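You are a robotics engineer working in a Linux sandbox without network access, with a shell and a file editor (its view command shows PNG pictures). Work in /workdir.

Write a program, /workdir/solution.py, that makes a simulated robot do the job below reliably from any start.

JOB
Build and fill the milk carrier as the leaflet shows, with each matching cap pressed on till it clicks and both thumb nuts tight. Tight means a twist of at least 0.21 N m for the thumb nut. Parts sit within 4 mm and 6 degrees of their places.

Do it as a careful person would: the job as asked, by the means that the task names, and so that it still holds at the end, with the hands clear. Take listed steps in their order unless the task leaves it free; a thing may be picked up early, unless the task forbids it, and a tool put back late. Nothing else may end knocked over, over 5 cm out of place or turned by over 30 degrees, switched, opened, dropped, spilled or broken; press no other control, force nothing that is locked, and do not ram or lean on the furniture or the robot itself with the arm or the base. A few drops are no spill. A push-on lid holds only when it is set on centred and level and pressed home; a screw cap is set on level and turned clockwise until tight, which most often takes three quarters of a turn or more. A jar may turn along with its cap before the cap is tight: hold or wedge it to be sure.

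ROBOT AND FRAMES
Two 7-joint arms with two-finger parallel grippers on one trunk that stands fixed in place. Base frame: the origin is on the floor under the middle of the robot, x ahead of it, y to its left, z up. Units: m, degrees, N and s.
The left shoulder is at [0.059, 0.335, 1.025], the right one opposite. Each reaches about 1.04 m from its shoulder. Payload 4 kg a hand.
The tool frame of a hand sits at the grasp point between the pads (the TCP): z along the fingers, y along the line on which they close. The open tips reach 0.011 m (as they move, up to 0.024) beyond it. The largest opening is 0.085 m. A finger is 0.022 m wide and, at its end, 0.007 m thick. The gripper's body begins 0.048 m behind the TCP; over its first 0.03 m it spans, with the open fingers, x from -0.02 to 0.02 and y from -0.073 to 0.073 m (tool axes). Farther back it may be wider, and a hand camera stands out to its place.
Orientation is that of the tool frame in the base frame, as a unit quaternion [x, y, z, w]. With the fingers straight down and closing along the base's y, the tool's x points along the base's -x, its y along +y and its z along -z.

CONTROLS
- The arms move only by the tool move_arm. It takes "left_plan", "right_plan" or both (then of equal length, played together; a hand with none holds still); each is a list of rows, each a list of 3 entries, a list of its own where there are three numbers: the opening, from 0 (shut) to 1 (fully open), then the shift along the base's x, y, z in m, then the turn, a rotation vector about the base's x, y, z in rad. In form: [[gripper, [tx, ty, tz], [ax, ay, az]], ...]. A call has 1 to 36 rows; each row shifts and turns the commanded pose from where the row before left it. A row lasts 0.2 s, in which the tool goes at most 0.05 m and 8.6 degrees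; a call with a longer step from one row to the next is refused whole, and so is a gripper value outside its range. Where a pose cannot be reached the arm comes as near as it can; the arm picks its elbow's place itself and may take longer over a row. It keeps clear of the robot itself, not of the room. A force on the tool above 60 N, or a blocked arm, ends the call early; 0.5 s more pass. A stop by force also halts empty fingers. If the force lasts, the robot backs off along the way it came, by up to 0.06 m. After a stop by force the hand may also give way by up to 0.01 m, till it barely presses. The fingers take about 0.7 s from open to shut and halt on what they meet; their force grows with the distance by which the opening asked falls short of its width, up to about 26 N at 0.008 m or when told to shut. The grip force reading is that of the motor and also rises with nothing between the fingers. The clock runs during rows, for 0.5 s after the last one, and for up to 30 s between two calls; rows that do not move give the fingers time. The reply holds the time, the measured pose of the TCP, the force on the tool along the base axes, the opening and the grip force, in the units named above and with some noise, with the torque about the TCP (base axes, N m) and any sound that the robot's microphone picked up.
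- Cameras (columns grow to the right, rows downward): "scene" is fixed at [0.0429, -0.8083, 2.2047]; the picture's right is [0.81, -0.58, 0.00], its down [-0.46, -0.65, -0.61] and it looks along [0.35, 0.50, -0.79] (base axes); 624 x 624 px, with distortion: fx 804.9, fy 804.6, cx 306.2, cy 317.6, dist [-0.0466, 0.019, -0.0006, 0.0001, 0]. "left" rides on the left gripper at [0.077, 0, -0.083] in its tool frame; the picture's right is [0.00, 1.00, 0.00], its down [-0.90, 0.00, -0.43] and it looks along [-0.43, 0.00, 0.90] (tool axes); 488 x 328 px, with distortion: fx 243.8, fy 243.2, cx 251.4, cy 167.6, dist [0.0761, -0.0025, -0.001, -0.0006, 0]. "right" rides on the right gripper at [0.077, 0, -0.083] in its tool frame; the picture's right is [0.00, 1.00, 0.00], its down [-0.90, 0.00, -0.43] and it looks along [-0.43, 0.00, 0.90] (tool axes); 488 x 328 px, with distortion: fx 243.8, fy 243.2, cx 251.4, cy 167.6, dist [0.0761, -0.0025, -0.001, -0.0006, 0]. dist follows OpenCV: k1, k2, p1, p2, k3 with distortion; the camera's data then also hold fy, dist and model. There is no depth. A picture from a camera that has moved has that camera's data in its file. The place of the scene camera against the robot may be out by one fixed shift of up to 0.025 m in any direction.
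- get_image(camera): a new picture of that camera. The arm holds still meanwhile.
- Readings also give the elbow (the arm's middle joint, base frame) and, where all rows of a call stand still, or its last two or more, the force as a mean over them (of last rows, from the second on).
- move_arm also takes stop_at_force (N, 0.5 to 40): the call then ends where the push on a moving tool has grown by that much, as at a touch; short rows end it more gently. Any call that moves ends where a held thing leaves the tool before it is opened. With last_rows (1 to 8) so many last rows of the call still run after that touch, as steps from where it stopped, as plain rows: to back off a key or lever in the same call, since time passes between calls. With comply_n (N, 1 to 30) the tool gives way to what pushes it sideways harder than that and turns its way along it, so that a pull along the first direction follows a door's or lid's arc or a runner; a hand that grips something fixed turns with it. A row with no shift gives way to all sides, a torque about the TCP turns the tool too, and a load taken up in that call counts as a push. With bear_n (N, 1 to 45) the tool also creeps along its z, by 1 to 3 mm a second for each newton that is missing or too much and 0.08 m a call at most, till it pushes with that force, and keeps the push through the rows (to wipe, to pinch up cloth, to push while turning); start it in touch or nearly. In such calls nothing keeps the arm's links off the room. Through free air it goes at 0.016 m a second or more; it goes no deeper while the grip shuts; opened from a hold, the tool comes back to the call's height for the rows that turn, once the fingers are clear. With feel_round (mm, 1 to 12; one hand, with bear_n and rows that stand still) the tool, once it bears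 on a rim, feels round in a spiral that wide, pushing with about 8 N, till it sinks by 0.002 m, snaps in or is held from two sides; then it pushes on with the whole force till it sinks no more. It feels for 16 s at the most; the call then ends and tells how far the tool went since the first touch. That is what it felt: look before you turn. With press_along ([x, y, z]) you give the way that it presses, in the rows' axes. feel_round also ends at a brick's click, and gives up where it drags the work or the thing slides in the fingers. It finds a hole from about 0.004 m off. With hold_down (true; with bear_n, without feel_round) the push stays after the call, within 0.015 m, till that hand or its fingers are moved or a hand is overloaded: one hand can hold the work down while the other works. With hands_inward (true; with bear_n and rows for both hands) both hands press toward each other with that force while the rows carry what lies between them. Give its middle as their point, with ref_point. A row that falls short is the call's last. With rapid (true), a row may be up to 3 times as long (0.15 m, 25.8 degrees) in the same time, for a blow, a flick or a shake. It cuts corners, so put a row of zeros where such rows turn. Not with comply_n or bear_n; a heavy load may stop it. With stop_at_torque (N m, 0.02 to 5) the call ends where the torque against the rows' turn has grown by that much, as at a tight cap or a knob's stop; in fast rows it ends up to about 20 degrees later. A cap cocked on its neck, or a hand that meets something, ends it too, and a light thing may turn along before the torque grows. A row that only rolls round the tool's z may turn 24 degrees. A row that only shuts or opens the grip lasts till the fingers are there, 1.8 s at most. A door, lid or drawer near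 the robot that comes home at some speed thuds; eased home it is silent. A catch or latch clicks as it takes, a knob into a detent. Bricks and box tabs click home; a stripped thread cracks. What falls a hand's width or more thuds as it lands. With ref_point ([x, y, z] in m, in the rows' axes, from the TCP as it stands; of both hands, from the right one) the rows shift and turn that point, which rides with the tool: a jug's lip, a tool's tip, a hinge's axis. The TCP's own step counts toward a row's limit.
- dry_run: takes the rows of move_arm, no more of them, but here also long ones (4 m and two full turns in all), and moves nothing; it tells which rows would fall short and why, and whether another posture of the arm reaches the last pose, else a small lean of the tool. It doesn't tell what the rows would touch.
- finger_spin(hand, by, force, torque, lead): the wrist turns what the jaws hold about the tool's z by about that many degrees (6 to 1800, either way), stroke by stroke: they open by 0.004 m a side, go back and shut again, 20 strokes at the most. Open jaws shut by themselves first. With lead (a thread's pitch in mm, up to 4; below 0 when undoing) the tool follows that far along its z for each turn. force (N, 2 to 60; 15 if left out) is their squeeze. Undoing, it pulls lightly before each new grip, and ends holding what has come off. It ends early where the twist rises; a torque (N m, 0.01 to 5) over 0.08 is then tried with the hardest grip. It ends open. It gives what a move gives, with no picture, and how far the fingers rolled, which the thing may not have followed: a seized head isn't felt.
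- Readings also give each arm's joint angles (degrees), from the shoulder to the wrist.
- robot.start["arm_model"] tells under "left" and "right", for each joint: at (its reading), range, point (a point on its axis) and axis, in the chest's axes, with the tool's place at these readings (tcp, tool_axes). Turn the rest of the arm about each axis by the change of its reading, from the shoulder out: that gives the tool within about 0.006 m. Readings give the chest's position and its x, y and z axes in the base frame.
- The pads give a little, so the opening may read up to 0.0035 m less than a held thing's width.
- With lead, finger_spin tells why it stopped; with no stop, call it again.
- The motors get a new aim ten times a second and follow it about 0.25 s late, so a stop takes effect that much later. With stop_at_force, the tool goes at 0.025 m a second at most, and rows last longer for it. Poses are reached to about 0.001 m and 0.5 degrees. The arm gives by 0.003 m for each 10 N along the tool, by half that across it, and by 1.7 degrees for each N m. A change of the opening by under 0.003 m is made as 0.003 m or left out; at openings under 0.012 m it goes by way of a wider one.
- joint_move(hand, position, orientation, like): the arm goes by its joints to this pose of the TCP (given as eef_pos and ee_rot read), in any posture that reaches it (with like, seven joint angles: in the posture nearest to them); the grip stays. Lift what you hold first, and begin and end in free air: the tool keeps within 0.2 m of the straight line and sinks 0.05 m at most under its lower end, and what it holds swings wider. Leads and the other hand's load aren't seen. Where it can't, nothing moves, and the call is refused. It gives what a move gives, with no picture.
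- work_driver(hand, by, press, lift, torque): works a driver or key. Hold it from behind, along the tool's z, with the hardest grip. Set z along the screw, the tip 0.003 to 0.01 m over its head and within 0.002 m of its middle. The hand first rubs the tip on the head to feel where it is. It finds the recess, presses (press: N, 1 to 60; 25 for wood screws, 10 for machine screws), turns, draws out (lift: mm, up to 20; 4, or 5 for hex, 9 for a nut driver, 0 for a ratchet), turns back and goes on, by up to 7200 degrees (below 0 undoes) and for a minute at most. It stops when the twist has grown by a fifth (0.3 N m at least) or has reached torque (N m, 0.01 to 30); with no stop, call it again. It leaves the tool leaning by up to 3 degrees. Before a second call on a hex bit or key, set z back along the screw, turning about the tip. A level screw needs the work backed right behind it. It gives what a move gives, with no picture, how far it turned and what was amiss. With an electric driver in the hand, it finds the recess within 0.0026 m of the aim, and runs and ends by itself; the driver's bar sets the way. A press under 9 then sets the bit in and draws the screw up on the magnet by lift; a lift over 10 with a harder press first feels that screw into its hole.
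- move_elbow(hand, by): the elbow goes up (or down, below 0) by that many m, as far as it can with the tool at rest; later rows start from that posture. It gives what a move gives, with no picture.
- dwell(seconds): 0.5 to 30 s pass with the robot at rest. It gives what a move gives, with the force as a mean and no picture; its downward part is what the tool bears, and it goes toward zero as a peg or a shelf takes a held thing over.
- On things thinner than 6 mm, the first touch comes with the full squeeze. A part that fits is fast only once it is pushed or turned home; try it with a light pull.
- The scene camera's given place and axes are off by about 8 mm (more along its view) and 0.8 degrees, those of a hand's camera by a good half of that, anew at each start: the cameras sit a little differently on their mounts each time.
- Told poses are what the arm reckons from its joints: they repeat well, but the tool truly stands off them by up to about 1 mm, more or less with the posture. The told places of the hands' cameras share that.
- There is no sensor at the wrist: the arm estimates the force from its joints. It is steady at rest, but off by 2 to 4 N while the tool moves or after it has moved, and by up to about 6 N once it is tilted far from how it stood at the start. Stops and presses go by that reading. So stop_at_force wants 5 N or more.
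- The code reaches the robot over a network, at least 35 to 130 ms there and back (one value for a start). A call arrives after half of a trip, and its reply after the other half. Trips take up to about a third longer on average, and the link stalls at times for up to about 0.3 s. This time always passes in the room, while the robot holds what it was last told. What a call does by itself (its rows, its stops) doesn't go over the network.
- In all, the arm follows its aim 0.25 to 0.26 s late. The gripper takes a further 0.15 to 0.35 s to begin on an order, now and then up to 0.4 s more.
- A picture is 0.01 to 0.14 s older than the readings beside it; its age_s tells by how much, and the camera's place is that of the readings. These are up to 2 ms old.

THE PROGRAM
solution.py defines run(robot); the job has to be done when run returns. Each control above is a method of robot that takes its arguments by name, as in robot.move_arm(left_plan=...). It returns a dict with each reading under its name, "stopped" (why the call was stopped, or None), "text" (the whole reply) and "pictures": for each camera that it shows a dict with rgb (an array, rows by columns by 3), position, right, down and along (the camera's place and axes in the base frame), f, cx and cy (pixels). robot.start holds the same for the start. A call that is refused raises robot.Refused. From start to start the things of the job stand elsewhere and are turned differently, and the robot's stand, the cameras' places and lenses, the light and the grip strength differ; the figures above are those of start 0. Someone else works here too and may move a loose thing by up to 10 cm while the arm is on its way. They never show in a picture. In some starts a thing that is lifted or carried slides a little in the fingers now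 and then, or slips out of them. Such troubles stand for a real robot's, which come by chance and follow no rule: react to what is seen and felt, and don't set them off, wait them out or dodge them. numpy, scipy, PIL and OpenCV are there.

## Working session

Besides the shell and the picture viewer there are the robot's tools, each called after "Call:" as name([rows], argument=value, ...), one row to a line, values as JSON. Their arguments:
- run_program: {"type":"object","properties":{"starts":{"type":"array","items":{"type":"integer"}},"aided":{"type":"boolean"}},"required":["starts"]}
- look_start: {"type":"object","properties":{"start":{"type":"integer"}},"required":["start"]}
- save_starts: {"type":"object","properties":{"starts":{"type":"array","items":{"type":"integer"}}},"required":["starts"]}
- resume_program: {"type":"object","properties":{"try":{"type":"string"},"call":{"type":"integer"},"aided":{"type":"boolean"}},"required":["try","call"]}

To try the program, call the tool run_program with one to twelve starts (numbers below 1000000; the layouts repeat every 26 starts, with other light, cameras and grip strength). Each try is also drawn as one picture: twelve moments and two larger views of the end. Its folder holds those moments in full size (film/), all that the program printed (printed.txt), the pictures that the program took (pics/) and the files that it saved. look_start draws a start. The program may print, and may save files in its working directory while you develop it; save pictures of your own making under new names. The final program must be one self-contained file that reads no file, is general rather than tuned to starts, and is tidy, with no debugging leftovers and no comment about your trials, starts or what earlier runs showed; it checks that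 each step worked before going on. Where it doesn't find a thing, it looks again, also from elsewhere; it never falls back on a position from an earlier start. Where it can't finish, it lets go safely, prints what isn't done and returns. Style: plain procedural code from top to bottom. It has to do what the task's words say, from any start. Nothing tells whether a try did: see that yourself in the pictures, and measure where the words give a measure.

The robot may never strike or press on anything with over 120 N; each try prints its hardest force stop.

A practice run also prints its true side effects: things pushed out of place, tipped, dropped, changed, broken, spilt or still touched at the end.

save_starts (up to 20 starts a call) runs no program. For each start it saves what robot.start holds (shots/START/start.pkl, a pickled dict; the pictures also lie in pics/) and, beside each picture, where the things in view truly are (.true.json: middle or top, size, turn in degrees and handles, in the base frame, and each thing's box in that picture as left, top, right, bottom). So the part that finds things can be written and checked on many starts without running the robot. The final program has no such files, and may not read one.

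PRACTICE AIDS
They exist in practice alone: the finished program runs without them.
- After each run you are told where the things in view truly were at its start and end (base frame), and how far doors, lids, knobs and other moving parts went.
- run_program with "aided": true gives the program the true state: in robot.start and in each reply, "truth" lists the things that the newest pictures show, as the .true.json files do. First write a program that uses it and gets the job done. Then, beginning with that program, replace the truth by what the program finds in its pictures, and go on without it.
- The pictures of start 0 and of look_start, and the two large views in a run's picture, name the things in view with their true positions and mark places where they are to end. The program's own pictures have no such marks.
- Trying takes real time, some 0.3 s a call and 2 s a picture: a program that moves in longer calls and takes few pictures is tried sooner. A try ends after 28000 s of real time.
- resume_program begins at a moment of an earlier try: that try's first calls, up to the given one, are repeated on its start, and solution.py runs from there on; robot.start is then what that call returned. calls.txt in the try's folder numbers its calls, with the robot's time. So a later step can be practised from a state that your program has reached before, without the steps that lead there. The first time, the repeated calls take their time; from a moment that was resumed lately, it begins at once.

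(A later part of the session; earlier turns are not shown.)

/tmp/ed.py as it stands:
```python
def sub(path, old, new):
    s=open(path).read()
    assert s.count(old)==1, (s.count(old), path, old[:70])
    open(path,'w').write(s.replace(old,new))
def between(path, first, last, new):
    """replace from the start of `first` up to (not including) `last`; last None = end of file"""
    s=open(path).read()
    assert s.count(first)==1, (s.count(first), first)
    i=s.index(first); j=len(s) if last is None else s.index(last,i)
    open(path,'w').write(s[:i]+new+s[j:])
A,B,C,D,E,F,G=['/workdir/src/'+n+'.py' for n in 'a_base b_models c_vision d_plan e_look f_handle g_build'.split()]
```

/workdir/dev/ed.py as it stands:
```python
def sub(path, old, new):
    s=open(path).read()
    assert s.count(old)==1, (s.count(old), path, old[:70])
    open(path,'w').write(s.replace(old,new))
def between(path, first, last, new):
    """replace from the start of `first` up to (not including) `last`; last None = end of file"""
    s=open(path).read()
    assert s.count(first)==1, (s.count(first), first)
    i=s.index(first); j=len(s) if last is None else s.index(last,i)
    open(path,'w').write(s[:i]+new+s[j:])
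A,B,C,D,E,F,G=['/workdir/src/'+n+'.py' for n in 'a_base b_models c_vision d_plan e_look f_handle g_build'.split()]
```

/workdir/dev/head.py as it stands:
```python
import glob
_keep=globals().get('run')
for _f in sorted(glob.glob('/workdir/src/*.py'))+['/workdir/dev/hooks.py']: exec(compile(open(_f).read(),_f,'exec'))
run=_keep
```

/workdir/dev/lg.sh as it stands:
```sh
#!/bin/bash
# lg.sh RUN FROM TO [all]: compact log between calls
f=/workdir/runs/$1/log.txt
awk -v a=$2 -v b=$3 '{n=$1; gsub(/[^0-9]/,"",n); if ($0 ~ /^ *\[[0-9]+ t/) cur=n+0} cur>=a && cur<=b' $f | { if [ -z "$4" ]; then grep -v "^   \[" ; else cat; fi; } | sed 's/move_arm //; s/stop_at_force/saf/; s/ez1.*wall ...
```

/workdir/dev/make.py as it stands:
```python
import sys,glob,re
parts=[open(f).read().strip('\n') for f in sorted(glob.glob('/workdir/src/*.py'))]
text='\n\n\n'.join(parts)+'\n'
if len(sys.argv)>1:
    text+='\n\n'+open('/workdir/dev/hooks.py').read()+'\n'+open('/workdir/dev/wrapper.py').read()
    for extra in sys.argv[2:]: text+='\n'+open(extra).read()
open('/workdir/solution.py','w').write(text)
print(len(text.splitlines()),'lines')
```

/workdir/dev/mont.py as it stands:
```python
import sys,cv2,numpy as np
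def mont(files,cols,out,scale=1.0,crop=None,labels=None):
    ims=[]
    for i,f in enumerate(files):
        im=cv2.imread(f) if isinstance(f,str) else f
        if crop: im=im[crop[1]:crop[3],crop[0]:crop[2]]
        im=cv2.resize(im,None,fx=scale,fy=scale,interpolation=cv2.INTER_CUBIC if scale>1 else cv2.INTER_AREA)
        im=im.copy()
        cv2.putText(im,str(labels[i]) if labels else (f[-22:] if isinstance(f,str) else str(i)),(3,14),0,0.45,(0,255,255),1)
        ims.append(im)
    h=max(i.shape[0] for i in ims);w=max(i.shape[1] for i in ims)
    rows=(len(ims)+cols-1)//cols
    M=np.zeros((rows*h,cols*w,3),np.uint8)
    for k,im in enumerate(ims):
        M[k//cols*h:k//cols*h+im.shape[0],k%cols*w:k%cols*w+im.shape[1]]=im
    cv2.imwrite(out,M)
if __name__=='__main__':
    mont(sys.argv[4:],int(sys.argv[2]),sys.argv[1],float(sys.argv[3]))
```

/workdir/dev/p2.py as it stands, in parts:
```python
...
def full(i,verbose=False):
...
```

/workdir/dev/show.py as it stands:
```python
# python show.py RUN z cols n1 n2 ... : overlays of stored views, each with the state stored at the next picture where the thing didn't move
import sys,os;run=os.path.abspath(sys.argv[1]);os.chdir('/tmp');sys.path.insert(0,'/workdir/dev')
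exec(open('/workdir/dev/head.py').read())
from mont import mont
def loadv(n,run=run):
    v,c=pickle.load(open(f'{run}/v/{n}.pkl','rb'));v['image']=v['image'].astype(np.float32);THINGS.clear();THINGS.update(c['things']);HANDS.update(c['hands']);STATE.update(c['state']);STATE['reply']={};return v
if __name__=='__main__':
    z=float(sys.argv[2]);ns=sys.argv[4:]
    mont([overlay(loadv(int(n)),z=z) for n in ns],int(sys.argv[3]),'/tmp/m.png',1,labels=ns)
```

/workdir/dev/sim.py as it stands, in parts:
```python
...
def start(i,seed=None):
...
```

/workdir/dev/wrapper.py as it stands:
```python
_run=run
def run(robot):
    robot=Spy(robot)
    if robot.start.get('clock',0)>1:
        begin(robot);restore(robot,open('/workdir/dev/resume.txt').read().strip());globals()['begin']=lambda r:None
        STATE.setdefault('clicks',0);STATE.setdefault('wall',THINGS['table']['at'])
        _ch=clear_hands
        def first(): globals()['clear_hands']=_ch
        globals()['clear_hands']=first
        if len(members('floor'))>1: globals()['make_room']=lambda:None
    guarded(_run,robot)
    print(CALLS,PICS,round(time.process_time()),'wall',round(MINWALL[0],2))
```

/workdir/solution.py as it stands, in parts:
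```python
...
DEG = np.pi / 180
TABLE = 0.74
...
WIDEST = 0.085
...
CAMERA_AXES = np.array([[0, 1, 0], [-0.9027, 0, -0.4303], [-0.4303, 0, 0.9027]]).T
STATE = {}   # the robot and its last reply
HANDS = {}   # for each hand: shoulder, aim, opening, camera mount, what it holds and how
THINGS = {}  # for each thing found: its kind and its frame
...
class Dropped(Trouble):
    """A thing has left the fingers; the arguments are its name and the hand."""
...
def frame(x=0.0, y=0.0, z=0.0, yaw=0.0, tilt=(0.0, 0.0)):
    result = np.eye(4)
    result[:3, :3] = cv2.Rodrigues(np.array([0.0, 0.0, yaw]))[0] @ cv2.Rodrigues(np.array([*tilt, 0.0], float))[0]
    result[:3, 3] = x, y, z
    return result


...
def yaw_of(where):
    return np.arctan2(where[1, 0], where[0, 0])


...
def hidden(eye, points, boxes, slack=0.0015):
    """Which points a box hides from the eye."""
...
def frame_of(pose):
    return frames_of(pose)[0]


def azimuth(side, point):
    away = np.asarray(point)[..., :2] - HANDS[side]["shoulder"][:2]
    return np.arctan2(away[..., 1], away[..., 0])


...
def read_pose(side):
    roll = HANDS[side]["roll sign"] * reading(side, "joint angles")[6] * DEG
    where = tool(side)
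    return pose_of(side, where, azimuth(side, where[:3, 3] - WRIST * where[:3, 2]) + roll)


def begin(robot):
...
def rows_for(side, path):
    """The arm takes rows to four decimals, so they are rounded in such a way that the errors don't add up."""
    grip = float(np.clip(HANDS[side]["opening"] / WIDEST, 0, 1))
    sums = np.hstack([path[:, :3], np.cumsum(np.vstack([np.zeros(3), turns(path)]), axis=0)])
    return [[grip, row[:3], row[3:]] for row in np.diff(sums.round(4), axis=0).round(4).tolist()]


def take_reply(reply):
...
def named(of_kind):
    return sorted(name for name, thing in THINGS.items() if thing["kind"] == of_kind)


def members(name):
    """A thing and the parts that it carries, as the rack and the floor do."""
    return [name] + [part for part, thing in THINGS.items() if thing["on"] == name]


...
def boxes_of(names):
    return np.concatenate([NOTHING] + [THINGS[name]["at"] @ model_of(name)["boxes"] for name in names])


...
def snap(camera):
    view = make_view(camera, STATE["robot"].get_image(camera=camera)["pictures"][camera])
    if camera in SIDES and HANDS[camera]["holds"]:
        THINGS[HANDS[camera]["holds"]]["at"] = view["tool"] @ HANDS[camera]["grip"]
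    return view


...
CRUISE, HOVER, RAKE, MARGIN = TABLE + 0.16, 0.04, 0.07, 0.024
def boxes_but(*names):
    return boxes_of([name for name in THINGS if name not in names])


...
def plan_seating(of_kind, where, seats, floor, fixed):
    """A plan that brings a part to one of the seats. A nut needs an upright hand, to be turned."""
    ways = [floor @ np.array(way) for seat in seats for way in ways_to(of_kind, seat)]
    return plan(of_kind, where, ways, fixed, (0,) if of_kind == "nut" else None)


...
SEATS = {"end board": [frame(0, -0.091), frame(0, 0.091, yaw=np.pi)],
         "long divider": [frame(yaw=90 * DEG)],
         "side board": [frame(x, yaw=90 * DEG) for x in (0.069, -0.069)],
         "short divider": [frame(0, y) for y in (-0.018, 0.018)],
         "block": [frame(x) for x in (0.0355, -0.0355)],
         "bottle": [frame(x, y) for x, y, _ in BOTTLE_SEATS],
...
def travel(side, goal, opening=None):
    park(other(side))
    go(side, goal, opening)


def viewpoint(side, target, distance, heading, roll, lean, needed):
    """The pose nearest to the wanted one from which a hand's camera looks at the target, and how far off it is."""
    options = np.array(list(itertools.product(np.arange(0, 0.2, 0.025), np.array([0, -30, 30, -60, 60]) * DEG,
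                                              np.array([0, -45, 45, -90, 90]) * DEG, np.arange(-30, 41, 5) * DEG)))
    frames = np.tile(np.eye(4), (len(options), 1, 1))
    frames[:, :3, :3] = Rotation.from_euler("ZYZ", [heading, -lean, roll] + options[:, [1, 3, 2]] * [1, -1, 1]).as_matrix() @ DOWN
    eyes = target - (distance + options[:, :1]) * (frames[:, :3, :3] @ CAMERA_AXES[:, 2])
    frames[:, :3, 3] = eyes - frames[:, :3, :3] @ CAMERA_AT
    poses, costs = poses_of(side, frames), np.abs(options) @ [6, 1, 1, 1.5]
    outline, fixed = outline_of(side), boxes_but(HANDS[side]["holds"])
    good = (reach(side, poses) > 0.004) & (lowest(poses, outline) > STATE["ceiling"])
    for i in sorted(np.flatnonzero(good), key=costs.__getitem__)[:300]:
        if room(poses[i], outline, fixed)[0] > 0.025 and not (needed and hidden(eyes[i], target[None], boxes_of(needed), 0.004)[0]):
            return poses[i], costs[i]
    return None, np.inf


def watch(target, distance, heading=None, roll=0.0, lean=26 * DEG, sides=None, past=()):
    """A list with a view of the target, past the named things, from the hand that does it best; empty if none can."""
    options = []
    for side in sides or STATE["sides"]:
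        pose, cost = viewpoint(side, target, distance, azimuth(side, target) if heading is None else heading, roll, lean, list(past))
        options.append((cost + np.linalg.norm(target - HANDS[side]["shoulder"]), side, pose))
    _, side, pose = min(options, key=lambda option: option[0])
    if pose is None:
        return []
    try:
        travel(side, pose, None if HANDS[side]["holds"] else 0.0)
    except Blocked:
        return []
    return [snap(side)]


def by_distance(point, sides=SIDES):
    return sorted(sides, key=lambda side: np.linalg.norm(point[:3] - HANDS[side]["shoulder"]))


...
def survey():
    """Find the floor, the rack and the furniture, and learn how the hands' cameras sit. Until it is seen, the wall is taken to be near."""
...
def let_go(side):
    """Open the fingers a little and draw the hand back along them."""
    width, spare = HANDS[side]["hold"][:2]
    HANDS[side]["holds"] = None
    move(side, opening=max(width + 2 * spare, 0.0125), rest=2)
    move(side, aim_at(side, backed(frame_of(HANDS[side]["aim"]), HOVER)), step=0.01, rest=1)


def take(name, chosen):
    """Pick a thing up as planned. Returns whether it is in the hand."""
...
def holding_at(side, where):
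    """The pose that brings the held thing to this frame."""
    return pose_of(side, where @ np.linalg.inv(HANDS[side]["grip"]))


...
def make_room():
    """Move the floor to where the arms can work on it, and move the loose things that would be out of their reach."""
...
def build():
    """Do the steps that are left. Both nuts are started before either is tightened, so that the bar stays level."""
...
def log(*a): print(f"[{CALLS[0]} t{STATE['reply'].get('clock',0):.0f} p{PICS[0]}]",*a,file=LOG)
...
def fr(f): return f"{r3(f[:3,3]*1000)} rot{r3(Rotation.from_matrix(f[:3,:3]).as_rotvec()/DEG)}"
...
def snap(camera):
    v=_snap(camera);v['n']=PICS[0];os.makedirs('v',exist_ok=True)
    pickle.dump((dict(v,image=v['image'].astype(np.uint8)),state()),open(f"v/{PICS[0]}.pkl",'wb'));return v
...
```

```bash
cd /workdir && dev/lg.sh 031_start82 330 362 a | grep -vE "CHECK|steered|part |align floor" | cut -c1-130 | head -24; python3 dev/show.py runs/031_start82 1.3 2 48 77 78 80; cp /tmp/m.png /tmp/m1.png; grep -n "p10[0-9]\]\|p9[0-9]\]" runs/031_start8/log.txt | grep -E "DROPPED|settled|search|TAKE" | cut -c1-150 | head -8
```

```text
[330 t590 p76] SEAT short divider [0,18,0] rot[0,0,0]
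[330 t590 p76] TAKE short divider 1 left 18.5 grip [-26.1,0,54.6] rot[179.8,0,7.9] to [601.9,-20.7,756] rot[0,0,4.2]
   [331 t594] left 14 {} pos[682.2,161.4,937.5] F[2,-0.8,-0.8] op12.8 j[17,47,2,54,0,73,-16]   
   [333 t596] left 4 {} pos[682.6,162.1,841.1] F[1.1,-1.4,-0.2] op12.8 j[17,52,2,63,0,60,-16]   
[334 t596 p78] align rack [78] 0.003 share 0.77 d [0.8,2,0] rot[0,0,0.2]
   [335 t598] left 10 {'saf': 8} pos[685.2,163.8,829.3] F[0.2,-1.2,0.6] op12.8 j[16,54,2,62,0,60,-15]  stopped in row 5 
   [336 t598] left 2 {} pos[685.2,163.7,829.4] F[0.4,-1.1,0.3] op12.8 j[16,54,2,62,0,60,-15]   
   [337 t600] left 5 {} pos[680.9,163.4,869] F[0,-0.7,0] op12.8 j[16,50,2,61,0,64,-15]   
[337 t600 p78] took False
[337 t600 p78] TAKE short divider 1 left 18.5 grip [-26.1,0,54.6] rot[179.8,0,7.9] to [601.9,-20.7,756] rot[0,0,4.2]
   [338 t602] left 3 {} pos[683.4,163.6,935.4] F[0.1,-1.3,-0.4] op12.8 j[16,48,2,54,0,74,-15]   
   [340 t603] left 4 {} pos[683.6,163.1,838.6] F[0.9,-0.2,-0.4] op12.8 j[16,53,2,62,0,60,-15]   
[341 t603 p80] align rack [80] 0.003 share 0.57 d [0.6,0.3,0] rot[0,0,0.4]
   [342 t605] left 10 {'saf': 8} pos[685.8,163.8,829.5] F[-0.4,-0.2,1.6] op12.8 j[16,54,2,62,-1,60,-16]  stopped in row 5 
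   [343 t606] left 2 {} pos[685.9,163.8,829.6] F[-0.3,-0.1,1.1] op12.8 j[16,54,2,62,-1,60,-16]   
   [344 t608] left 5 {} pos[681.9,163.2,869.1] F[1.8,-1.2,-0.6] op12.8 j[16,51,2,61,0,64,-16]   
[344 t608 p80] took False
[344 t608 p80] TAKE short divider 1 left 18.5 grip [-26.1,0,54.6] rot[179.8,0,7.9] to [601.9,-20.7,756] rot[0,0,4.2]
   [345 t609] left 3 {} pos[684.8,163.2,935.4] F[-0.5,-1.1,-0.2] op12.8 j[16,48,2,54,0,74,-16]   
   [347 t611] left 4 {} pos[684.4,163.6,838.7] F[2.2,-0.8,-0.9] op12.8 j[16,53,2,62,0,60,-16]   
[348 t611 p82] align rack [82] 0.003 share 0.56 d [0,0.1,0] rot[0,0,0]
   [349 t612] left 10 {'saf': 8} pos[686.3,164.2,829.2] F[-0.4,0.2,0.7] op12.8 j[16,54,2,62,0,60,-16]  stopped in row 5 
   [350 t614] left 2 {} pos[685.9,163.7,829.3] F[1.1,0.2,1.4] op12.8 j[16,54,2,62,0,59,-16]   
   [351 t615] left 5 {} pos[681.8,163.5,868.2] F[0.7,-0.6,-1.5] op12.8 j[16,51,2,61,0,64,-16]   
538:[399 t793 p92] TAKE nut 1 right 19.4 grip [0.0, 0.0, 25.7] rot[142.8, -109.6, 0.0] to [329.3, -664.9, 937.5] rot[0.0, 0.0, 30.4]
547:[407 t809 p94] DROPPED nut 1 [263.9, -758.4, 827.2] rot[0.0, -0.1, 12.2] floor [405.1, -588.0, 756.0] rot[0.0, 0.0, -44.6] None
562:[416 t820 p98] settled [254.3, -767.1, 744.0] rot[0.0, 0.0, 12.2] 3s
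563:[416 t820 p98] TAKE nut 1 right 23.4 grip [0.0, 0.0, 25.7] rot[142.8, -109.6, 0.0] to [329.3, -664.9, 937.5] rot[0.0, 0.0, 30.4]
570:[422 t829 p101] search nut 2 [[255.0, -768.0]] 0.0s
572:[422 t829 p101] TAKE nut 1 right 19.4 grip [0.0, 0.0, 25.7] rot[155.9, -90.0, 0.0] to [329.3, -664.9, 937.5] rot[0.0, 0.0, 15.4]
579:[428 t834 p104] search nut 2 [] 0.0s
581:[430 t837 p105] search nut 2 [[254.0, -767.0]] 0.1s
```

View /tmp/m1.png

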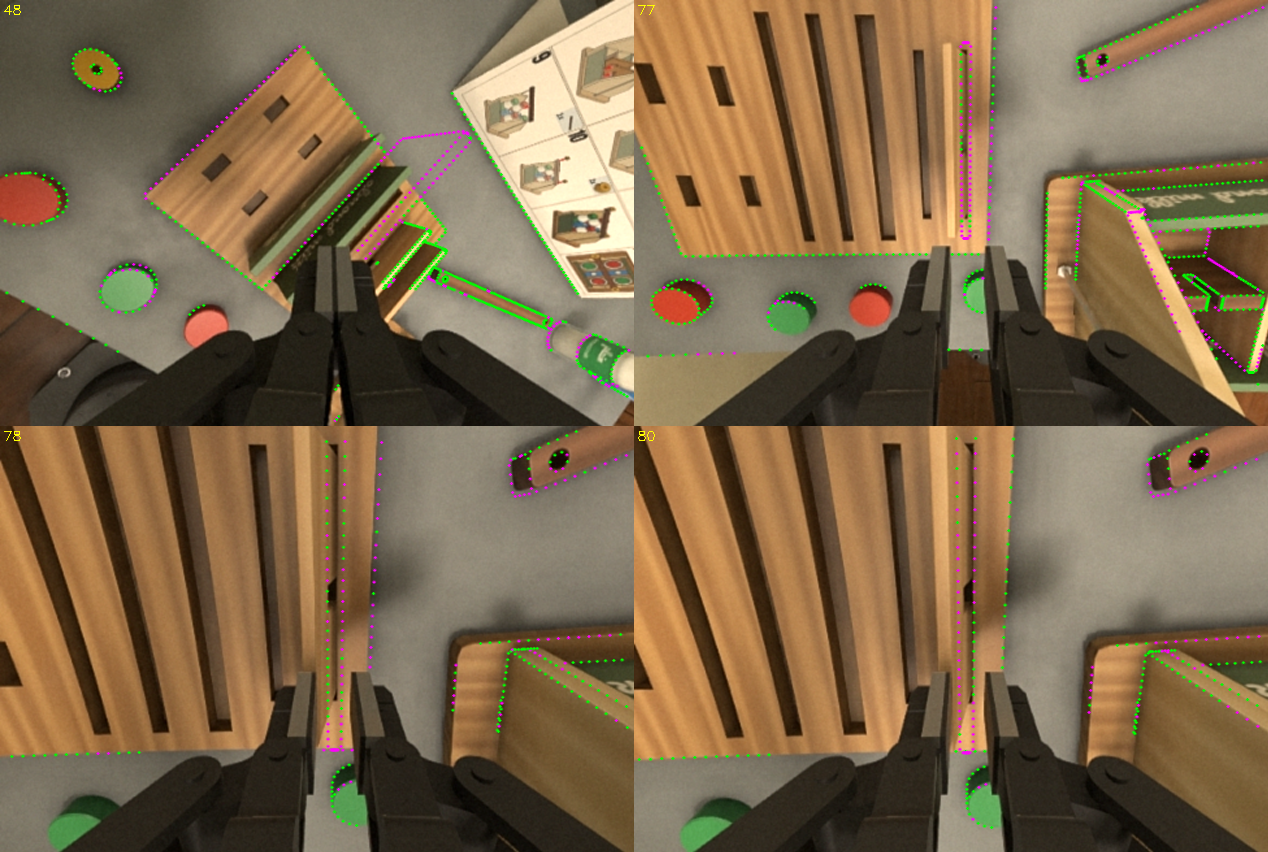

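```bash
cd /workdir && cat > /tmp/e.py <<'EOF'
exec(open('/workdir/dev/ed.py').read())
sub(E,'def viewpoint(side, target, distance, heading, roll, lean, needed):','def viewpoint(side, target, distance, heading, roll, lean, above):')
sub(E,'''"""The pose nearest to the wanted one from which a hand's camera looks at the target, and how far off it is."""''','''"""The pose nearest to the wanted one from which a hand's camera has the target so far above its middle, and how far off it is."""''')
sub(E,'(frames[:, :3, :3] @ CAMERA_AXES[:, 2])','(frames[:, :3, :3] @ CAMERA_AXES @ [0, -np.sin(above), np.cos(above)])')
sub(E,' and not (needed and hidden(eyes[i], target[None], boxes_of(needed), 0.004)[0]):',':')
sub(E,'lean=26 * DEG, sides=None, past=()):','lean=26 * DEG, sides=None, above=0.0):')
sub(E,'a view of the target, past the named things, from','a view of the target from')
sub(E,'roll, lean, list(past))','roll, lean, above)')
sub(E,'def by_distance(','''def look_around(target, distance, angles):
    """Views of the target, clear of the fingers, with the hand at these headings from the way to it and at these leans."""
    side = by_distance(target, STATE["sides"])[0]
    return [view for heading, lean in np.array(angles) * DEG
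            for view in watch(target, distance, azimuth(side, target) + heading, lean=lean, above=12 * DEG)]


def by_distance(''')
EOF
python3 /tmp/e.py; grep -n "past=" src/*.py; cat > dev/inject.py <<'EOF'
# deliberate releases during carries, to practise the recovery
INJ={'due':False}
def release_on(side,path,rows):
    hand=HANDS[side];rows=min(rows,len(path)-1);full=np.vstack([hand['aim'],path[:rows+3]]);plan_=rows_for(side,full)
    w=max(hand['hold'].width+0.005,0.0125)
    for r in plan_[rows-1:]: r[0]=w/WIDEST
    take_reply(STATE['robot'].move_arm(**{side+'_plan':plan_}));hand['aim']=read_pose(side);name=hand['holds']
    THINGS[name]['at']=frame_of(full[min(rows+1,len(full)-1)])@hand['grip'];hand['holds']=None;hand['opening']=w
    raise Dropped(name,side)
_follow=follow
def follow(side,path):
    if INJ['due'] and HANDS[side]['holds']:
        INJ['due']=False;release_on(side,path,int(DICE.integers(3,13)))
    return _follow(side,path)
DICE=np.random.default_rng(0)
def seed_from(robot):
    global DICE
    DICE=np.random.default_rng(int(abs(robot.start['pictures']['scene']['position'][0])*1e6))
EOF
cat > dev/x4.py <<'EOF'
KEY={'end board':'end b','side board':'side b','long divider':'long','short divider':'short','block':'block','bottle':'bottle','nut':'nut','bar':'bar'}
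class Enough(Exception): pass
OUT=[]
def record(name,side):
    at=THINGS[name]['at'];k=THINGS[name]['kind'];let_go(side);n0=PICS[0]+1;snap(side);STATE['ceiling']=TABLE+(0.22 if k=='end board' else 0.16)
    V=look_around(np.array([*at[:2,3],TABLE+0.03]),0.3 if k not in ('cap','nut') else 0.24,((0,14),(90,-17),(0,43),(-90,-17),(0,-15)));STATE['ceiling']=CRUISE
    n1=PICS[0];snap('scene')
    ts=[t for t in STATE.get('truth',[]) if KEY.get(k,'zz') in t['name'] and not any(np.linalg.norm(THINGS[o]['at'][:2,3]-t['centre'][:2])<0.012 and t['tilt']<5 for o in named(k) if o!=name)]
    t=min(ts,key=lambda t:np.linalg.norm(np.array(t['centre'][:2])-at[:2,3])) if ts else None
    log('SET',name,n0,n1,fr(at),t);OUT.append((name.replace(' ',''),round((at[2,3]-TABLE)*1000),t and (round(t['tilt']),round((t['centre'][2]-TABLE)*1000))))
    pickle.dump((name,n0,n1,at,t),open(f'set{n0}.pkl','wb'))
    THINGS[name]['at']=frame(*(t['centre'] if t else at[:,3])[:2],TABLE,yaw_of(at))
def recover(name,side):
    record(name,side);raise Enough
_seat=seat_part
def seat_part(*a):
    INJ['due']=len(members('floor'))-1==VICTIM;_seat(*a)
def _run(robot):
    global VICTIM
    seed_from(robot);begin(robot);survey();VICTIM=int(DICE.choice([0,0,1,1,2,2,3,4,5,5,6]))
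    try: make_room();build()
    except Enough: pass
    for k in [str(DICE.choice(['cap','nut'])),str(DICE.choice(['block','bottle'])),str(DICE.choice(['cap','nut','bar']))]:
        try:
            name=max(named(k),key=lambda n:-THINGS[n]['at'][1,3]-9*any(o[0]==n.replace(' ','') for o in OUT));F=THINGS['floor']['at']
            c=plan_seating(k,THINGS[name]['at'],SEATS[k],F,boxes_but(name))
            if c and take(name,c): INJ['due']=True;travel(c['side'],holding_at(c['side'],c['way'][0]))
        except Dropped as d: record(*d.args)
        except Trouble: break
    print(OUT)
EOF
cat dev/inject.py dev/x4.py > /tmp/x.py; python3 dev/make.py dev /tmp/x.py; python3 -m pyflakes solution.py 2>/dev/null | head; python3 -c "import ast;ast.parse(open('/workdir/solution.py').read())"
```

```text
2308 lines
```

Call:
run_program(starts=[0,1,2,3,4,5,12,15,9,10], aided=true)

```text
start 0: the program ran to its end; ended at 534 s after 301 calls; force stops 0; side effects: none; picture: runs/032_start0/film.png
truly, at the start (base frame, m): carrier floor middle [0.697, 0.019, 0.844], turned -92.0 degrees; end board middle [0.756, 0.425, 0.835], turned -91.0 degrees; side board middle [0.753, 0.334, 0.78], turned -1.0 degrees; short divider middle [0.751, 0.228, 0.775], turned -91.0 degrees; freezer block middle [0.607, -0.35, 0.792], turned 117.0 degrees; end board middle [0.754, 0.377, 0.835], turned -91.0 degrees; side board middle [0.752, 0.3, 0.78], turned -1.0 degrees; short divider middle [0.75, 0.196, 0.775], turned -91.0 degrees; freezer block middle [0.765, -0.275, 0.792], turned -89.0 degrees; long divider middle [0.751, 0.264, 0.775], turned -1.0 degrees; handle bar middle [0.826, 0.037, 0.748], turned -89.0 degrees; plain milk bottle middle [0.693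, -0.352, 0.81], turned 51.0 degrees; cacao milk bottle middle [0.706, -0.207, 0.81], turned 111.0 degrees; cacao milk bottle middle [0.617, -0.241, 0.81], turned 54.0 degrees; plain milk bottle middle [0.804, -0.158, 0.81], turned -90.0 degrees; thumb nut middle [0.549, -0.106, 0.748], turned -88.0 degrees
truly, at the end (base frame, m): carrier floor middle [0.604, 0.025, 0.844], turned -86.0 degrees; end board middle [0.598, 0.112, 0.833], turned 94.0 degrees; side board middle [0.673, 0.029, 0.792], turned -86.0 degrees; short divider middle [0.717, 0.175, 0.762], turned -92.0 degrees; freezer block middle [0.621, -0.294, 0.793], turned 98.0 degrees; end board middle [0.61, -0.063, 0.833], turned -86.0 degrees; side board middle [0.536, 0.02, 0.792], turned -86.0 degrees; short divider middle [0.75, 0.2, 0.775], turned -92.0 degrees; freezer block middle [0.765, -0.275, 0.792], turned -89.0 degrees; long divider middle [0.604, 0.024, 0.787], turned -86.0 degrees; handle bar middle [0.739, 0.004, 0.748], turned -84.0 degrees; plain milk bottle middle [0.693, -0.352, 0.81], turned 51.0 degrees; cacao milk bottle middle [0.706, -0.207, 0.81], turned 111.0 degrees; cacao milk bottle middle [0.617, -0.241, 0.81], turned 54.0 degrees; thumb nut middle [0.566, -0.356, 0.748], turned -159.0 degrees; thumb nut middle [0.523, -0.173, 0.748], turned 26.0 degrees
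FA bar 1 102
[('shortdivider2', 138, (47, 22)), ('nut2', 57, (180, 8)), ('block2', 68, (17, 53))]
[301] [80] 75 wall 0.19

start 1: the program ran to its end; ended at 516 s after 279 calls; force stops 0; side effects: carry nut0 on the floor; picture: runs/032_start1/film.png
truly, at the start (base frame, m): carrier floor middle [0.714, -0.01, 0.844], turned -94.0 degrees; end board middle [0.765, 0.395, 0.835], turned -95.0 degrees; side board middle [0.757, 0.304, 0.78], turned -5.0 degrees; short divider middle [0.749, 0.198, 0.775], turned -95.0 degrees; freezer block middle [0.537, 0.012, 0.792], turned -137.0 degrees; end board middle [0.761, 0.347, 0.835], turned -95.0 degrees; side board middle [0.755, 0.27, 0.78], turned -5.0 degrees; short divider middle [0.746, 0.167, 0.775], turned -95.0 degrees; freezer block middle [0.756, -0.21, 0.792], turned 126.0 degrees; long divider middle [0.752, 0.234, 0.775], turned -5.0 degrees; handle bar middle [0.861, -0.057, 0.748], turned -92.0 degrees; plain milk bottle middle [0.632, -0.219, 0.81], turned -82.0 degrees; cacao milk bottle middle [0.566, -0.312, 0.81], turned 36.0 degrees; cacao milk bottle middle [0.806, -0.325, 0.81], turned -79.0 degrees; plain milk bottle middle [0.644, -0.402, 0.81], turned -4.0 degrees; thumb nut middle [0.569, 0.09, 0.748], turned -23.0 degrees
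truly, at the end (base frame, m): carrier floor middle [0.603, -0.001, 0.844], turned -86.0 degrees; end board middle [0.597, 0.087, 0.833], turned 94.0 degrees; side board middle [0.757, 0.304, 0.78], turned -5.0 degrees; short divider middle [0.748, 0.195, 0.775], turned -95.0 degrees; freezer block middle [0.544, 0.431, 0.792], turned -60.0 degrees; end board middle [0.609, -0.088, 0.833], turned -86.0 degrees; side board middle [0.75, 0.237, 0.763], turned -5.0 degrees; short divider middle [0.746, 0.167, 0.775], turned -95.0 degrees; freezer block middle [0.756, -0.21, 0.792], turned 126.0 degrees; long divider middle [0.603, -0.001, 0.787], turned -86.0 degrees; handle bar middle [0.822, -0.049, 0.748], turned -111.0 degrees; plain milk bottle middle [0.632, -0.219, 0.81], turned -82.0 degrees; cacao milk bottle middle [0.566, -0.312, 0.81], turned 36.0 degrees; cacao milk bottle middle [0.806, -0.325, 0.81], turned -79.0 degrees; plain milk bottle middle [0.644, -0.402, 0.81], turned -4.0 degrees; thumb nut middle [0.549, -0.284, 0.01], turned -55.0 degrees
FA nut 2 251
[('sideboard1', 54, (90, 23)), ('nut2', 118, None), ('nut1', 58, (38, -730))]
[279] [76] 77 wall 0.19

start 2: the program ran to its end; ended at 457 s after 268 calls; force stops 0; side effects: none; picture: runs/032_start2/film.png
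truly, at the start (base frame, m): carrier floor middle [0.709, -0.08, 0.844], turned -89.0 degrees; end board middle [0.696, 0.335, 0.835], turned -88.0 degrees; side board middle [0.699, 0.244, 0.78], turned 2.0 degrees; short divider middle [0.703, 0.139, 0.775], turned -88.0 degrees; freezer block middle [0.574, -0.255, 0.792], turned 35.0 degrees; end board middle [0.698, 0.287, 0.835], turned -88.0 degrees; side board middle [0.701, 0.21, 0.78], turned 2.0 degrees; short divider middle [0.704, 0.107, 0.775], turned -88.0 degrees; freezer block middle [0.683, -0.357, 0.792], turned 18.0 degrees; long divider middle [0.702, 0.175, 0.775], turned 2.0 degrees; handle bar middle [0.882, -0.102, 0.748], turned -93.0 degrees; plain milk bottle middle [0.77, -0.306, 0.81], turned -171.0 degrees; cacao milk bottle middle [0.675, -0.448, 0.81], turned 50.0 degrees; cacao milk bottle middle [0.574, -0.391, 0.81], turned -102.0 degrees; plain milk bottle middle [0.559, -0.495, 0.81], turned 145.0 degrees; thumb nut middle [0.503, -0.208, 0.748], turned 30.0 degrees
truly, at the end (base frame, m): carrier floor middle [0.604, -0.065, 0.844], turned -86.0 degrees; end board middle [0.609, -0.153, 0.833], turned -86.0 degrees; side board middle [0.7, 0.24, 0.78], turned 2.0 degrees; short divider middle [0.703, 0.139, 0.775], turned -88.0 degrees; freezer block middle [0.574, -0.255, 0.792], turned 35.0 degrees; end board middle [0.725, 0.36, 0.767], turned 81.0 degrees; side board middle [0.701, 0.21, 0.78], turned 2.0 degrees; short divider middle [0.704, 0.107, 0.775], turned -88.0 degrees; freezer block middle [0.687, -0.369, 0.792], turned 10.0 degrees; long divider middle [0.702, 0.175, 0.775], turned 2.0 degrees; handle bar middle [0.824, -0.091, 0.748], turned -107.0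 degrees; plain milk bottle middle [0.77, -0.306, 0.81], turned -171.0 degrees; cacao milk bottle middle [0.675, -0.448, 0.81], turned 50.0 degrees; cacao milk bottle middle [0.574, -0.391, 0.81], turned -102.0 degrees; plain milk bottle middle [0.559, -0.495, 0.81], turned 145.0 degrees; thumb nut middle [0.525, 0.361, 0.748], turned 125.0 degrees
FA nut 2 70
[('endboard1', 111, (90, 27)), ('nut1', 107, (38, 10)), ('cap2', 124, None)]
[268] [65] 71 wall 0.11

start 3: the program ran to its end; ended at 503 s after 281 calls; force stops 0; side effects: none; picture: runs/032_start3/film.png
truly, at the start (base frame, m): carrier floor middle [0.718, -0.091, 0.844], turned -86.0 degrees; end board middle [0.705, 0.333, 0.835], turned -102.0 degrees; side board middle [0.687, 0.244, 0.78], turned -12.0 degrees; short divider middle [0.665, 0.14, 0.775], turned -102.0 degrees; freezer block middle [0.679, -0.439, 0.792], turned 2.0 degrees; end board middle [0.695, 0.286, 0.835], turned -102.0 degrees; side board middle [0.68, 0.211, 0.78], turned -12.0 degrees; short divider middle [0.659, 0.109, 0.775], turned -102.0 degrees; freezer block middle [0.517, -0.092, 0.792], turned -112.0 degrees; long divider middle [0.672, 0.176, 0.775], turned -12.0 degrees; handle bar middle [0.854, -0.038, 0.748], turned -97.0 degrees; plain milk bottle middle [0.627, -0.284, 0.81], turned 5.0 degrees; cacao milk bottle middle [0.77, -0.391, 0.81], turned -37.0 degrees; cacao milk bottle middle [0.582, -0.395, 0.81], turned 68.0 degrees; plain milk bottle middle [0.521, -0.486, 0.81], turned -41.0 degrees; thumb nut middle [0.582, -0.119, 0.748], turned 149.0 degrees
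truly, at the end (base frame, m): carrier floor middle [0.604, -0.069, 0.844], turned -86.0 degrees; end board middle [0.597, 0.018, 0.833], turned 94.0 degrees; side board middle [0.687, 0.244, 0.78], turned -12.0 degrees; short divider middle [0.665, 0.14, 0.775], turned -102.0 degrees; freezer block middle [0.679, -0.439, 0.792], turned 2.0 degrees; end board middle [0.609, -0.157, 0.833], turned -86.0 degrees; side board middle [0.68, 0.211, 0.78], turned -12.0 degrees; short divider middle [0.659, 0.109, 0.775], turned -102.0 degrees; freezer block middle [0.525, 0.38, 0.792], turned 0.0 degrees; long divider middle [0.668, 0.161, 0.789], turned -15.0 degrees; handle bar middle [0.769, -0.062, 0.748], turned -104.0 degrees; plain milk bottle middle [0.627, -0.284, 0.81], turned 5.0 degrees; cacao milk bottle middle [0.77, -0.391, 0.81], turned -37.0 degrees; cacao milk bottle middle [0.582, -0.395, 0.81], turned 68.0 degrees; plain milk bottle middle [0.619, -0.491, 0.81], turned -44.0 degrees; thumb nut middle [0.665, -0.32, 0.748], turned 105.0 degrees
[('longdivider', 78, (0, 49)), ('nut2', 120, (180, 8)), ('bottle4', 96, (0, 70)), ('bar1', 66, (0, 8))]
[281] [77] 75 wall 0.15

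start 4: the program ran to its end; ended at 661 s after 371 calls; force stops 0; side effects: none; picture: runs/032_start4/film.png
truly, at the start (base frame, m): carrier floor middle [0.703, -0.03, 0.844], turned -90.0 degrees; end board middle [0.712, 0.362, 0.835], turned -90.0 degrees; side board middle [0.712, 0.271, 0.78], turned 0.0 degrees; short divider middle [0.712, 0.165, 0.775], turned -90.0 degrees; freezer block middle [0.876, -0.352, 0.792], turned 8.0 degrees; end board middle [0.712, 0.314, 0.835], turned -90.0 degrees; side board middle [0.712, 0.237, 0.78], turned 0.0 degrees; short divider middle [0.712, 0.133, 0.775], turned -90.0 degrees; freezer block middle [0.548, -0.04, 0.792], turned 99.0 degrees; long divider middle [0.712, 0.201, 0.775], turned 0.0 degrees; handle bar middle [0.848, -0.032, 0.748], turned -85.0 degrees; plain milk bottle middle [0.71, -0.242, 0.81], turned 12.0 degrees; cacao milk bottle middle [0.532, -0.351, 0.81], turned -94.0 degrees; cacao milk bottle middle [0.735, -0.329, 0.81], turned 101.0 degrees; plain milk bottle middle [0.857, -0.214, 0.81], turned -87.0 degrees; thumb nut middle [0.621, -0.232, 0.748], turned -72.0 degrees
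truly, at the end (base frame, m): carrier floor middle [0.604, -0.039, 0.844], turned -86.0 degrees; end board middle [0.61, -0.127, 0.833], turned -86.0 degrees; side board middle [0.673, -0.034, 0.792], turned -86.0 degrees; short divider middle [0.68, 0.13, 0.787], turned -90.0 degrees; freezer block middle [0.876, -0.352, 0.792], turned 8.0 degrees; end board middle [0.598, 0.049, 0.833], turned 94.0 degrees; side board middle [0.536, -0.044, 0.792], turned -86.0 degrees; short divider middle [0.712, 0.137, 0.775], turned -90.0 degrees; freezer block middle [0.644, -0.411, 0.792], turned 60.0 degrees; long divider middle [0.604, -0.039, 0.787], turned -86.0 degrees; handle bar middle [0.738, -0.037, 0.748], turned -80.0 degrees; plain milk bottle middle [0.71, -0.242, 0.81], turned 12.0 degrees; cacao milk bottle middle [0.583, -0.341, 0.81], turned -92.0 degrees; cacao milk bottle middle [0.735, -0.329, 0.81], turned 101.0 degrees; plain milk bottle middle [0.857, -0.214, 0.81], turned -87.0 degrees; thumb nut middle [0.621, -0.232, 0.748], turned -72.0 degrees
FA bar 1 112
[('shortdivider2', 164, (22, 47)), ('cap3', 75, None), ('bottle3', 24, (0, 70)), ('bar1', 134, (0, 8))]
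[371] [89] 79 wall 0.14

start 5: the program ran to its end; ended at 490 s after 258 calls; force stops 0; side effects: none; picture: runs/032_start5/film.png
truly, at the start (base frame, m): carrier floor middle [0.697, 0.037, 0.844], turned -95.0 degrees; end board middle [0.75, 0.464, 0.835], turned -89.0 degrees; side board middle [0.752, 0.373, 0.78], turned 1.0 degrees; short divider middle [0.754, 0.267, 0.775], turned -89.0 degrees; freezer block middle [0.547, -0.143, 0.792], turned -133.0 degrees; end board middle [0.751, 0.416, 0.835], turned -89.0 degrees; side board middle [0.753, 0.339, 0.78], turned 1.0 degrees; short divider middle [0.755, 0.235, 0.775], turned -89.0 degrees; freezer block middle [0.793, -0.359, 0.792], turned 179.0 degrees; long divider middle [0.753, 0.303, 0.775], turned 1.0 degrees; handle bar middle [0.863, -0.011, 0.748], turned -90.0 degrees; plain milk bottle middle [0.564, -0.256, 0.81], turned 41.0 degrees; cacao milk bottle middle [0.68, -0.275, 0.81], turned 78.0 degrees; cacao milk bottle middle [0.887, -0.25, 0.81], turned -128.0 degrees; plain milk bottle middle [0.581, -0.344, 0.81], turned -75.0 degrees; thumb nut middle [0.707, -0.174, 0.748], turned -141.0 degrees
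truly, at the end (base frame, m): carrier floor middle [0.603, 0.058, 0.844], turned -86.0 degrees; end board middle [0.597, 0.145, 0.833], turned 94.0 degrees; side board middle [0.752, 0.373, 0.78], turned 1.0 degrees; short divider middle [0.754, 0.267, 0.775], turned -89.0 degrees; freezer block middle [0.547, -0.143, 0.792], turned -133.0 degrees; end board middle [0.61, -0.03, 0.833], turned -86.0 degrees; side board middle [0.753, 0.339, 0.78], turned 1.0 degrees; short divider middle [0.755, 0.235, 0.775], turned -89.0 degrees; freezer block middle [0.793, -0.359, 0.792], turned 179.0 degrees; long divider middle [0.757, 0.286, 0.789], turned -1.0 degrees; handle bar middle [0.813, -0.018, 0.748], turned -73.0 degrees; plain milk bottle middle [0.564, -0.256, 0.81], turned 41.0 degrees; cacao milk bottle middle [0.68, -0.275, 0.81], turned 78.0 degrees; cacao milk bottle middle [0.887, -0.25, 0.81], turned -128.0 degrees; plain milk bottle middle [0.592, -0.338, 0.81], turned -81.0 degrees; thumb nut middle [0.707, -0.174, 0.748], turned -141.0 degrees
FA cap 1 50
[('longdivider', 83, (0, 49)), ('cap1', 127, None), ('bottle4', 105, (0, 70)), ('cap4', 87, None)]
[258] [76] 83 wall 0.21

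start 12: the program ran to its end; ended at 380 s after 202 calls; force stops 0; side effects: none; picture: runs/032_start12/film.png
truly, at the start (base frame, m): carrier floor middle [0.441, -0.624, 0.844], turned -135.0 degrees; end board middle [0.778, -0.339, 0.835], turned -131.0 degrees; side board middle [0.718, -0.408, 0.78], turned -41.0 degrees; short divider middle [0.648, -0.487, 0.775], turned -131.0 degrees; freezer block middle [0.234, -0.899, 0.792], turned -151.0 degrees; end board middle [0.746, -0.375, 0.835], turned -131.0 degrees; side board middle [0.695, -0.433, 0.78], turned -41.0 degrees; short divider middle [0.627, -0.512, 0.775], turned -131.0 degrees; freezer block middle [0.192, -0.628, 0.792], turned 6.0 degrees; long divider middle [0.672, -0.46, 0.775], turned -41.0 degrees; handle bar middle [0.557, -0.689, 0.748], turned -129.0 degrees; plain milk bottle middle [0.363, -0.475, 0.81], turned -80.0 degrees; cacao milk bottle middle [0.145, -0.732, 0.81], turned -88.0 degrees; cacao milk bottle middle [0.333, -0.808, 0.81], turned -107.0 degrees; plain milk bottle middle [0.281, -0.55, 0.81], turned 119.0 degrees; thumb nut middle [0.424, -0.433, 0.748], turned 126.0 degrees
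truly, at the end (base frame, m): carrier floor middle [0.441, -0.624, 0.844], turned -135.0 degrees; end board middle [0.503, -0.562, 0.833], turned 45.0 degrees; side board middle [0.621, -0.429, 0.794], turned -26.0 degrees; short divider middle [0.648, -0.487, 0.775], turned -131.0 degrees; freezer block middle [0.234, -0.899, 0.792], turned -151.0 degrees; end board middle [0.378, -0.686, 0.833], turned -135.0 degrees; side board middle [0.489, -0.673, 0.792], turned 45.0 degrees; short divider middle [0.627, -0.512, 0.775], turned -131.0 degrees; freezer block middle [0.192, -0.628, 0.792], turned 6.0 degrees; long divider middle [0.44, -0.624, 0.787], turned 45.0 degrees; handle bar middle [0.557, -0.689, 0.748], turned -129.0 degrees; plain milk bottle middle [0.363, -0.475, 0.81], turned -80.0 degrees; cacao milk bottle middle [0.145, -0.732, 0.81], turned -88.0 degrees; cacao milk bottle middle [0.408, -0.836, 0.81], turned -107.0 degrees; plain milk bottle middle [0.281, -0.55, 0.81], turned 119.0 degrees; thumb nut middle [0.424, -0.433, 0.748], turned 126.0 degrees
[('sideboard2', 89, (0, 54)), ('cap1', 54, None), ('bottle1', 24, (0, 70)), ('nut1', 190, None)]
[202] [65] 62 wall 0.2

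start 15: the program ran to its end; ended at 44 s after 32 calls; force stops 1, the hardest at 79 N; side effects: none; picture: runs/032_start15/film.png
truly, at the start (base frame, m): carrier floor middle [0.624, 0.441, 0.844], turned -45.0 degrees; end board middle [0.356, 0.735, 0.835], turned -44.0 degrees; side board middle [0.421, 0.672, 0.78], turned 46.0 degrees; short divider middle [0.497, 0.598, 0.775], turned -44.0 degrees; freezer block middle [0.578, 0.31, 0.792], turned -149.0 degrees; end board middle [0.39, 0.702, 0.835], turned -44.0 degrees; side board middle [0.445, 0.648, 0.78], turned 46.0 degrees; short divider middle [0.519, 0.575, 0.775], turned -44.0 degrees; freezer block middle [0.666, 0.151, 0.792], turned -158.0 degrees; long divider middle [0.471, 0.623, 0.775], turned 46.0 degrees; handle bar middle [0.698, 0.601, 0.748], turned -49.0 degrees; plain milk bottle middle [0.743, 0.2, 0.81], turned 163.0 degrees; cacao milk bottle middle [0.937, 0.211, 0.81], turned -48.0 degrees; cacao milk bottle middle [0.782, 0.067, 0.81], turned -141.0 degrees; plain milk bottle middle [0.873, 0.394, 0.81], turned -179.0 degrees; thumb nut middle [0.692, 0.274, 0.748], turned -35.0 degrees
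truly, at the end (base frame, m): carrier floor middle [0.624, 0.441, 0.844], turned -45.0 degrees; end board middle [0.356, 0.735, 0.835], turned -44.0 degrees; side board middle [0.421, 0.672, 0.78], turned 46.0 degrees; short divider middle [0.497, 0.598, 0.775], turned -44.0 degrees; freezer block middle [0.578, 0.31, 0.792], turned -149.0 degrees; end board middle [0.39, 0.702, 0.835], turned -44.0 degrees; side board middle [0.445, 0.648, 0.78], turned 46.0 degrees; short divider middle [0.519, 0.575, 0.775], turned -44.0 degrees; freezer block middle [0.666, 0.151, 0.792], turned -158.0 degrees; long divider middle [0.471, 0.623, 0.775], turned 46.0 degrees; handle bar middle [0.698, 0.601, 0.748], turned -49.0 degrees; plain milk bottle middle [0.743, 0.2, 0.81], turned 163.0 degrees; cacao milk bottle middle [0.937, 0.211, 0.81], turned -48.0 degrees; cacao milk bottle middle [0.782, 0.067, 0.81], turned -141.0 degrees; plain milk bottle middle [0.873, 0.394, 0.81], turned -179.0 degrees; thumb nut middle [0.692, 0.274, 0.748], turned -35.0 degrees
TROUBLE 30 the left arm was held up: stopped in row 2 (left hand): the force on t
CRASH e readings are from after the stop); the commanded pose is now the measured one

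[32] [6] 8 wall 9

start 9: the program ran to its end; ended at 575 s after 317 calls; force stops 0; side effects: none; picture: runs/032_start9/film.png
truly, at the start (base frame, m): carrier floor middle [0.689, -0.012, 0.844], turned -77.0 degrees; end board middle [0.708, 0.43, 0.835], turned -90.0 degrees; side board middle [0.708, 0.339, 0.78], turned 0.0 degrees; short divider middle [0.708, 0.233, 0.775], turned -90.0 degrees; freezer block middle [0.527, -0.09, 0.792], turned -75.0 degrees; end board middle [0.708, 0.382, 0.835], turned -90.0 degrees; side board middle [0.708, 0.305, 0.78], turned 0.0 degrees; short divider middle [0.708, 0.201, 0.775], turned -90.0 degrees; freezer block middle [0.584, -0.264, 0.792], turned 82.0 degrees; long divider middle [0.708, 0.269, 0.775], turned 0.0 degrees; handle bar middle [0.851, 0.051, 0.748], turned -83.0 degrees; plain milk bottle middle [0.797, -0.215, 0.81], turned -93.0 degrees; cacao milk bottle middle [0.681, -0.239, 0.81], turned 47.0 degrees; cacao milk bottle middle [0.928, -0.277, 0.81], turned 41.0 degrees; plain milk bottle middle [0.572, -0.349, 0.81], turned -156.0 degrees; thumb nut middle [0.563, 0.179, 0.748], turned 105.0 degrees
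truly, at the end (base frame, m): carrier floor middle [0.604, 0.029, 0.844], turned -86.0 degrees; end board middle [0.598, 0.116, 0.833], turned 94.0 degrees; side board middle [0.672, 0.033, 0.792], turned -86.0 degrees; short divider middle [0.531, 0.184, 0.756], turned -54.0 degrees; freezer block middle [0.524, 0.381, 0.792], turned 0.0 degrees; end board middle [0.61, -0.059, 0.833], turned -86.0 degrees; side board middle [0.536, 0.024, 0.792], turned -86.0 degrees; short divider middle [0.708, 0.201, 0.775], turned -90.0 degrees; freezer block middle [0.532, -0.127, 0.753], turned 89.0 degrees; long divider middle [0.604, 0.029, 0.787], turned -86.0 degrees; handle bar middle [0.822, 0.044, 0.748], turned -70.0 degrees; plain milk bottle middle [0.797, -0.215, 0.81], turned -93.0 degrees; cacao milk bottle middle [0.681, -0.239, 0.81], turned 47.0 degrees; cacao milk bottle middle [0.928, -0.277, 0.81], turned 41.0 degrees; plain milk bottle middle [0.572, -0.349, 0.81], turned -156.0 degrees; thumb nut middle [0.564, 0.179, 0.748], turned 106.0 degrees
FA cap 2 315
[('shortdivider2', 146, (96, 16)), ('cap3', 148, None), ('block2', 55, (90, 13))]
[317] [82] 78 wall 0.21

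start 10: the program ran to its end; ended at 461 s after 265 calls; force stops 0; side effects: none; picture: runs/032_start10/film.png
truly, at the start (base frame, m): carrier floor middle [0.703, -0.08, 0.844], turned -90.0 degrees; end board middle [0.724, 0.322, 0.835], turned -86.0 degrees; side board middle [0.731, 0.232, 0.78], turned 4.0 degrees; short divider middle [0.738, 0.126, 0.775], turned -86.0 degrees; freezer block middle [0.568, -0.452, 0.792], turned -65.0 degrees; end board middle [0.728, 0.275, 0.835], turned -86.0 degrees; side board middle [0.733, 0.198, 0.78], turned 4.0 degrees; short divider middle [0.74, 0.094, 0.775], turned -86.0 degrees; freezer block middle [0.814, -0.356, 0.792], turned 105.0 degrees; long divider middle [0.736, 0.162, 0.775], turned 4.0 degrees; handle bar middle [0.861, -0.109, 0.748], turned -91.0 degrees; plain milk bottle middle [0.617, -0.377, 0.81], turned -25.0 degrees; cacao milk bottle middle [0.784, -0.281, 0.81], turned 129.0 degrees; cacao milk bottle middle [0.586, -0.268, 0.81], turned -81.0 degrees; plain milk bottle middle [0.708, -0.404, 0.81], turned -80.0 degrees; thumb nut middle [0.517, 0.243, 0.748], turned 69.0 degrees
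truly, at the end (base frame, m): carrier floor middle [0.603, -0.083, 0.844], turned -86.0 degrees; end board middle [0.608, -0.171, 0.833], turned -86.0 degrees; side board middle [0.731, 0.232, 0.78], turned 4.0 degrees; short divider middle [0.738, 0.126, 0.775], turned -86.0 degrees; freezer block middle [0.568, -0.452, 0.792], turned -65.0 degrees; end board middle [0.717, 0.258, 0.848], turned -94.0 degrees; side board middle [0.733, 0.198, 0.78], turned 4.0 degrees; short divider middle [0.74, 0.094, 0.775], turned -86.0 degrees; freezer block middle [0.814, -0.356, 0.792], turned 105.0 degrees; long divider middle [0.736, 0.162, 0.775], turned 4.0 degrees; handle bar middle [0.764, -0.096, 0.748], turned -103.0 degrees; plain milk bottle middle [0.617, -0.377, 0.81], turned -25.0 degrees; cacao milk bottle middle [0.784, -0.281, 0.81], turned 129.0 degrees; cacao milk bottle middle [0.586, -0.268, 0.81], turned -81.0 degrees; plain milk bottle middle [0.694, -0.277, 0.81], turned -68.0 degrees; thumb nut middle [0.517, 0.243, 0.748], turned 69.0 degrees
[('endboard1', 104, (0, 108)), ('nut1', 122, None), ('bottle1', 33, (0, 70)), ('bar1', 92, (0, 8))]
[265] [68] 73 wall 0.11
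```

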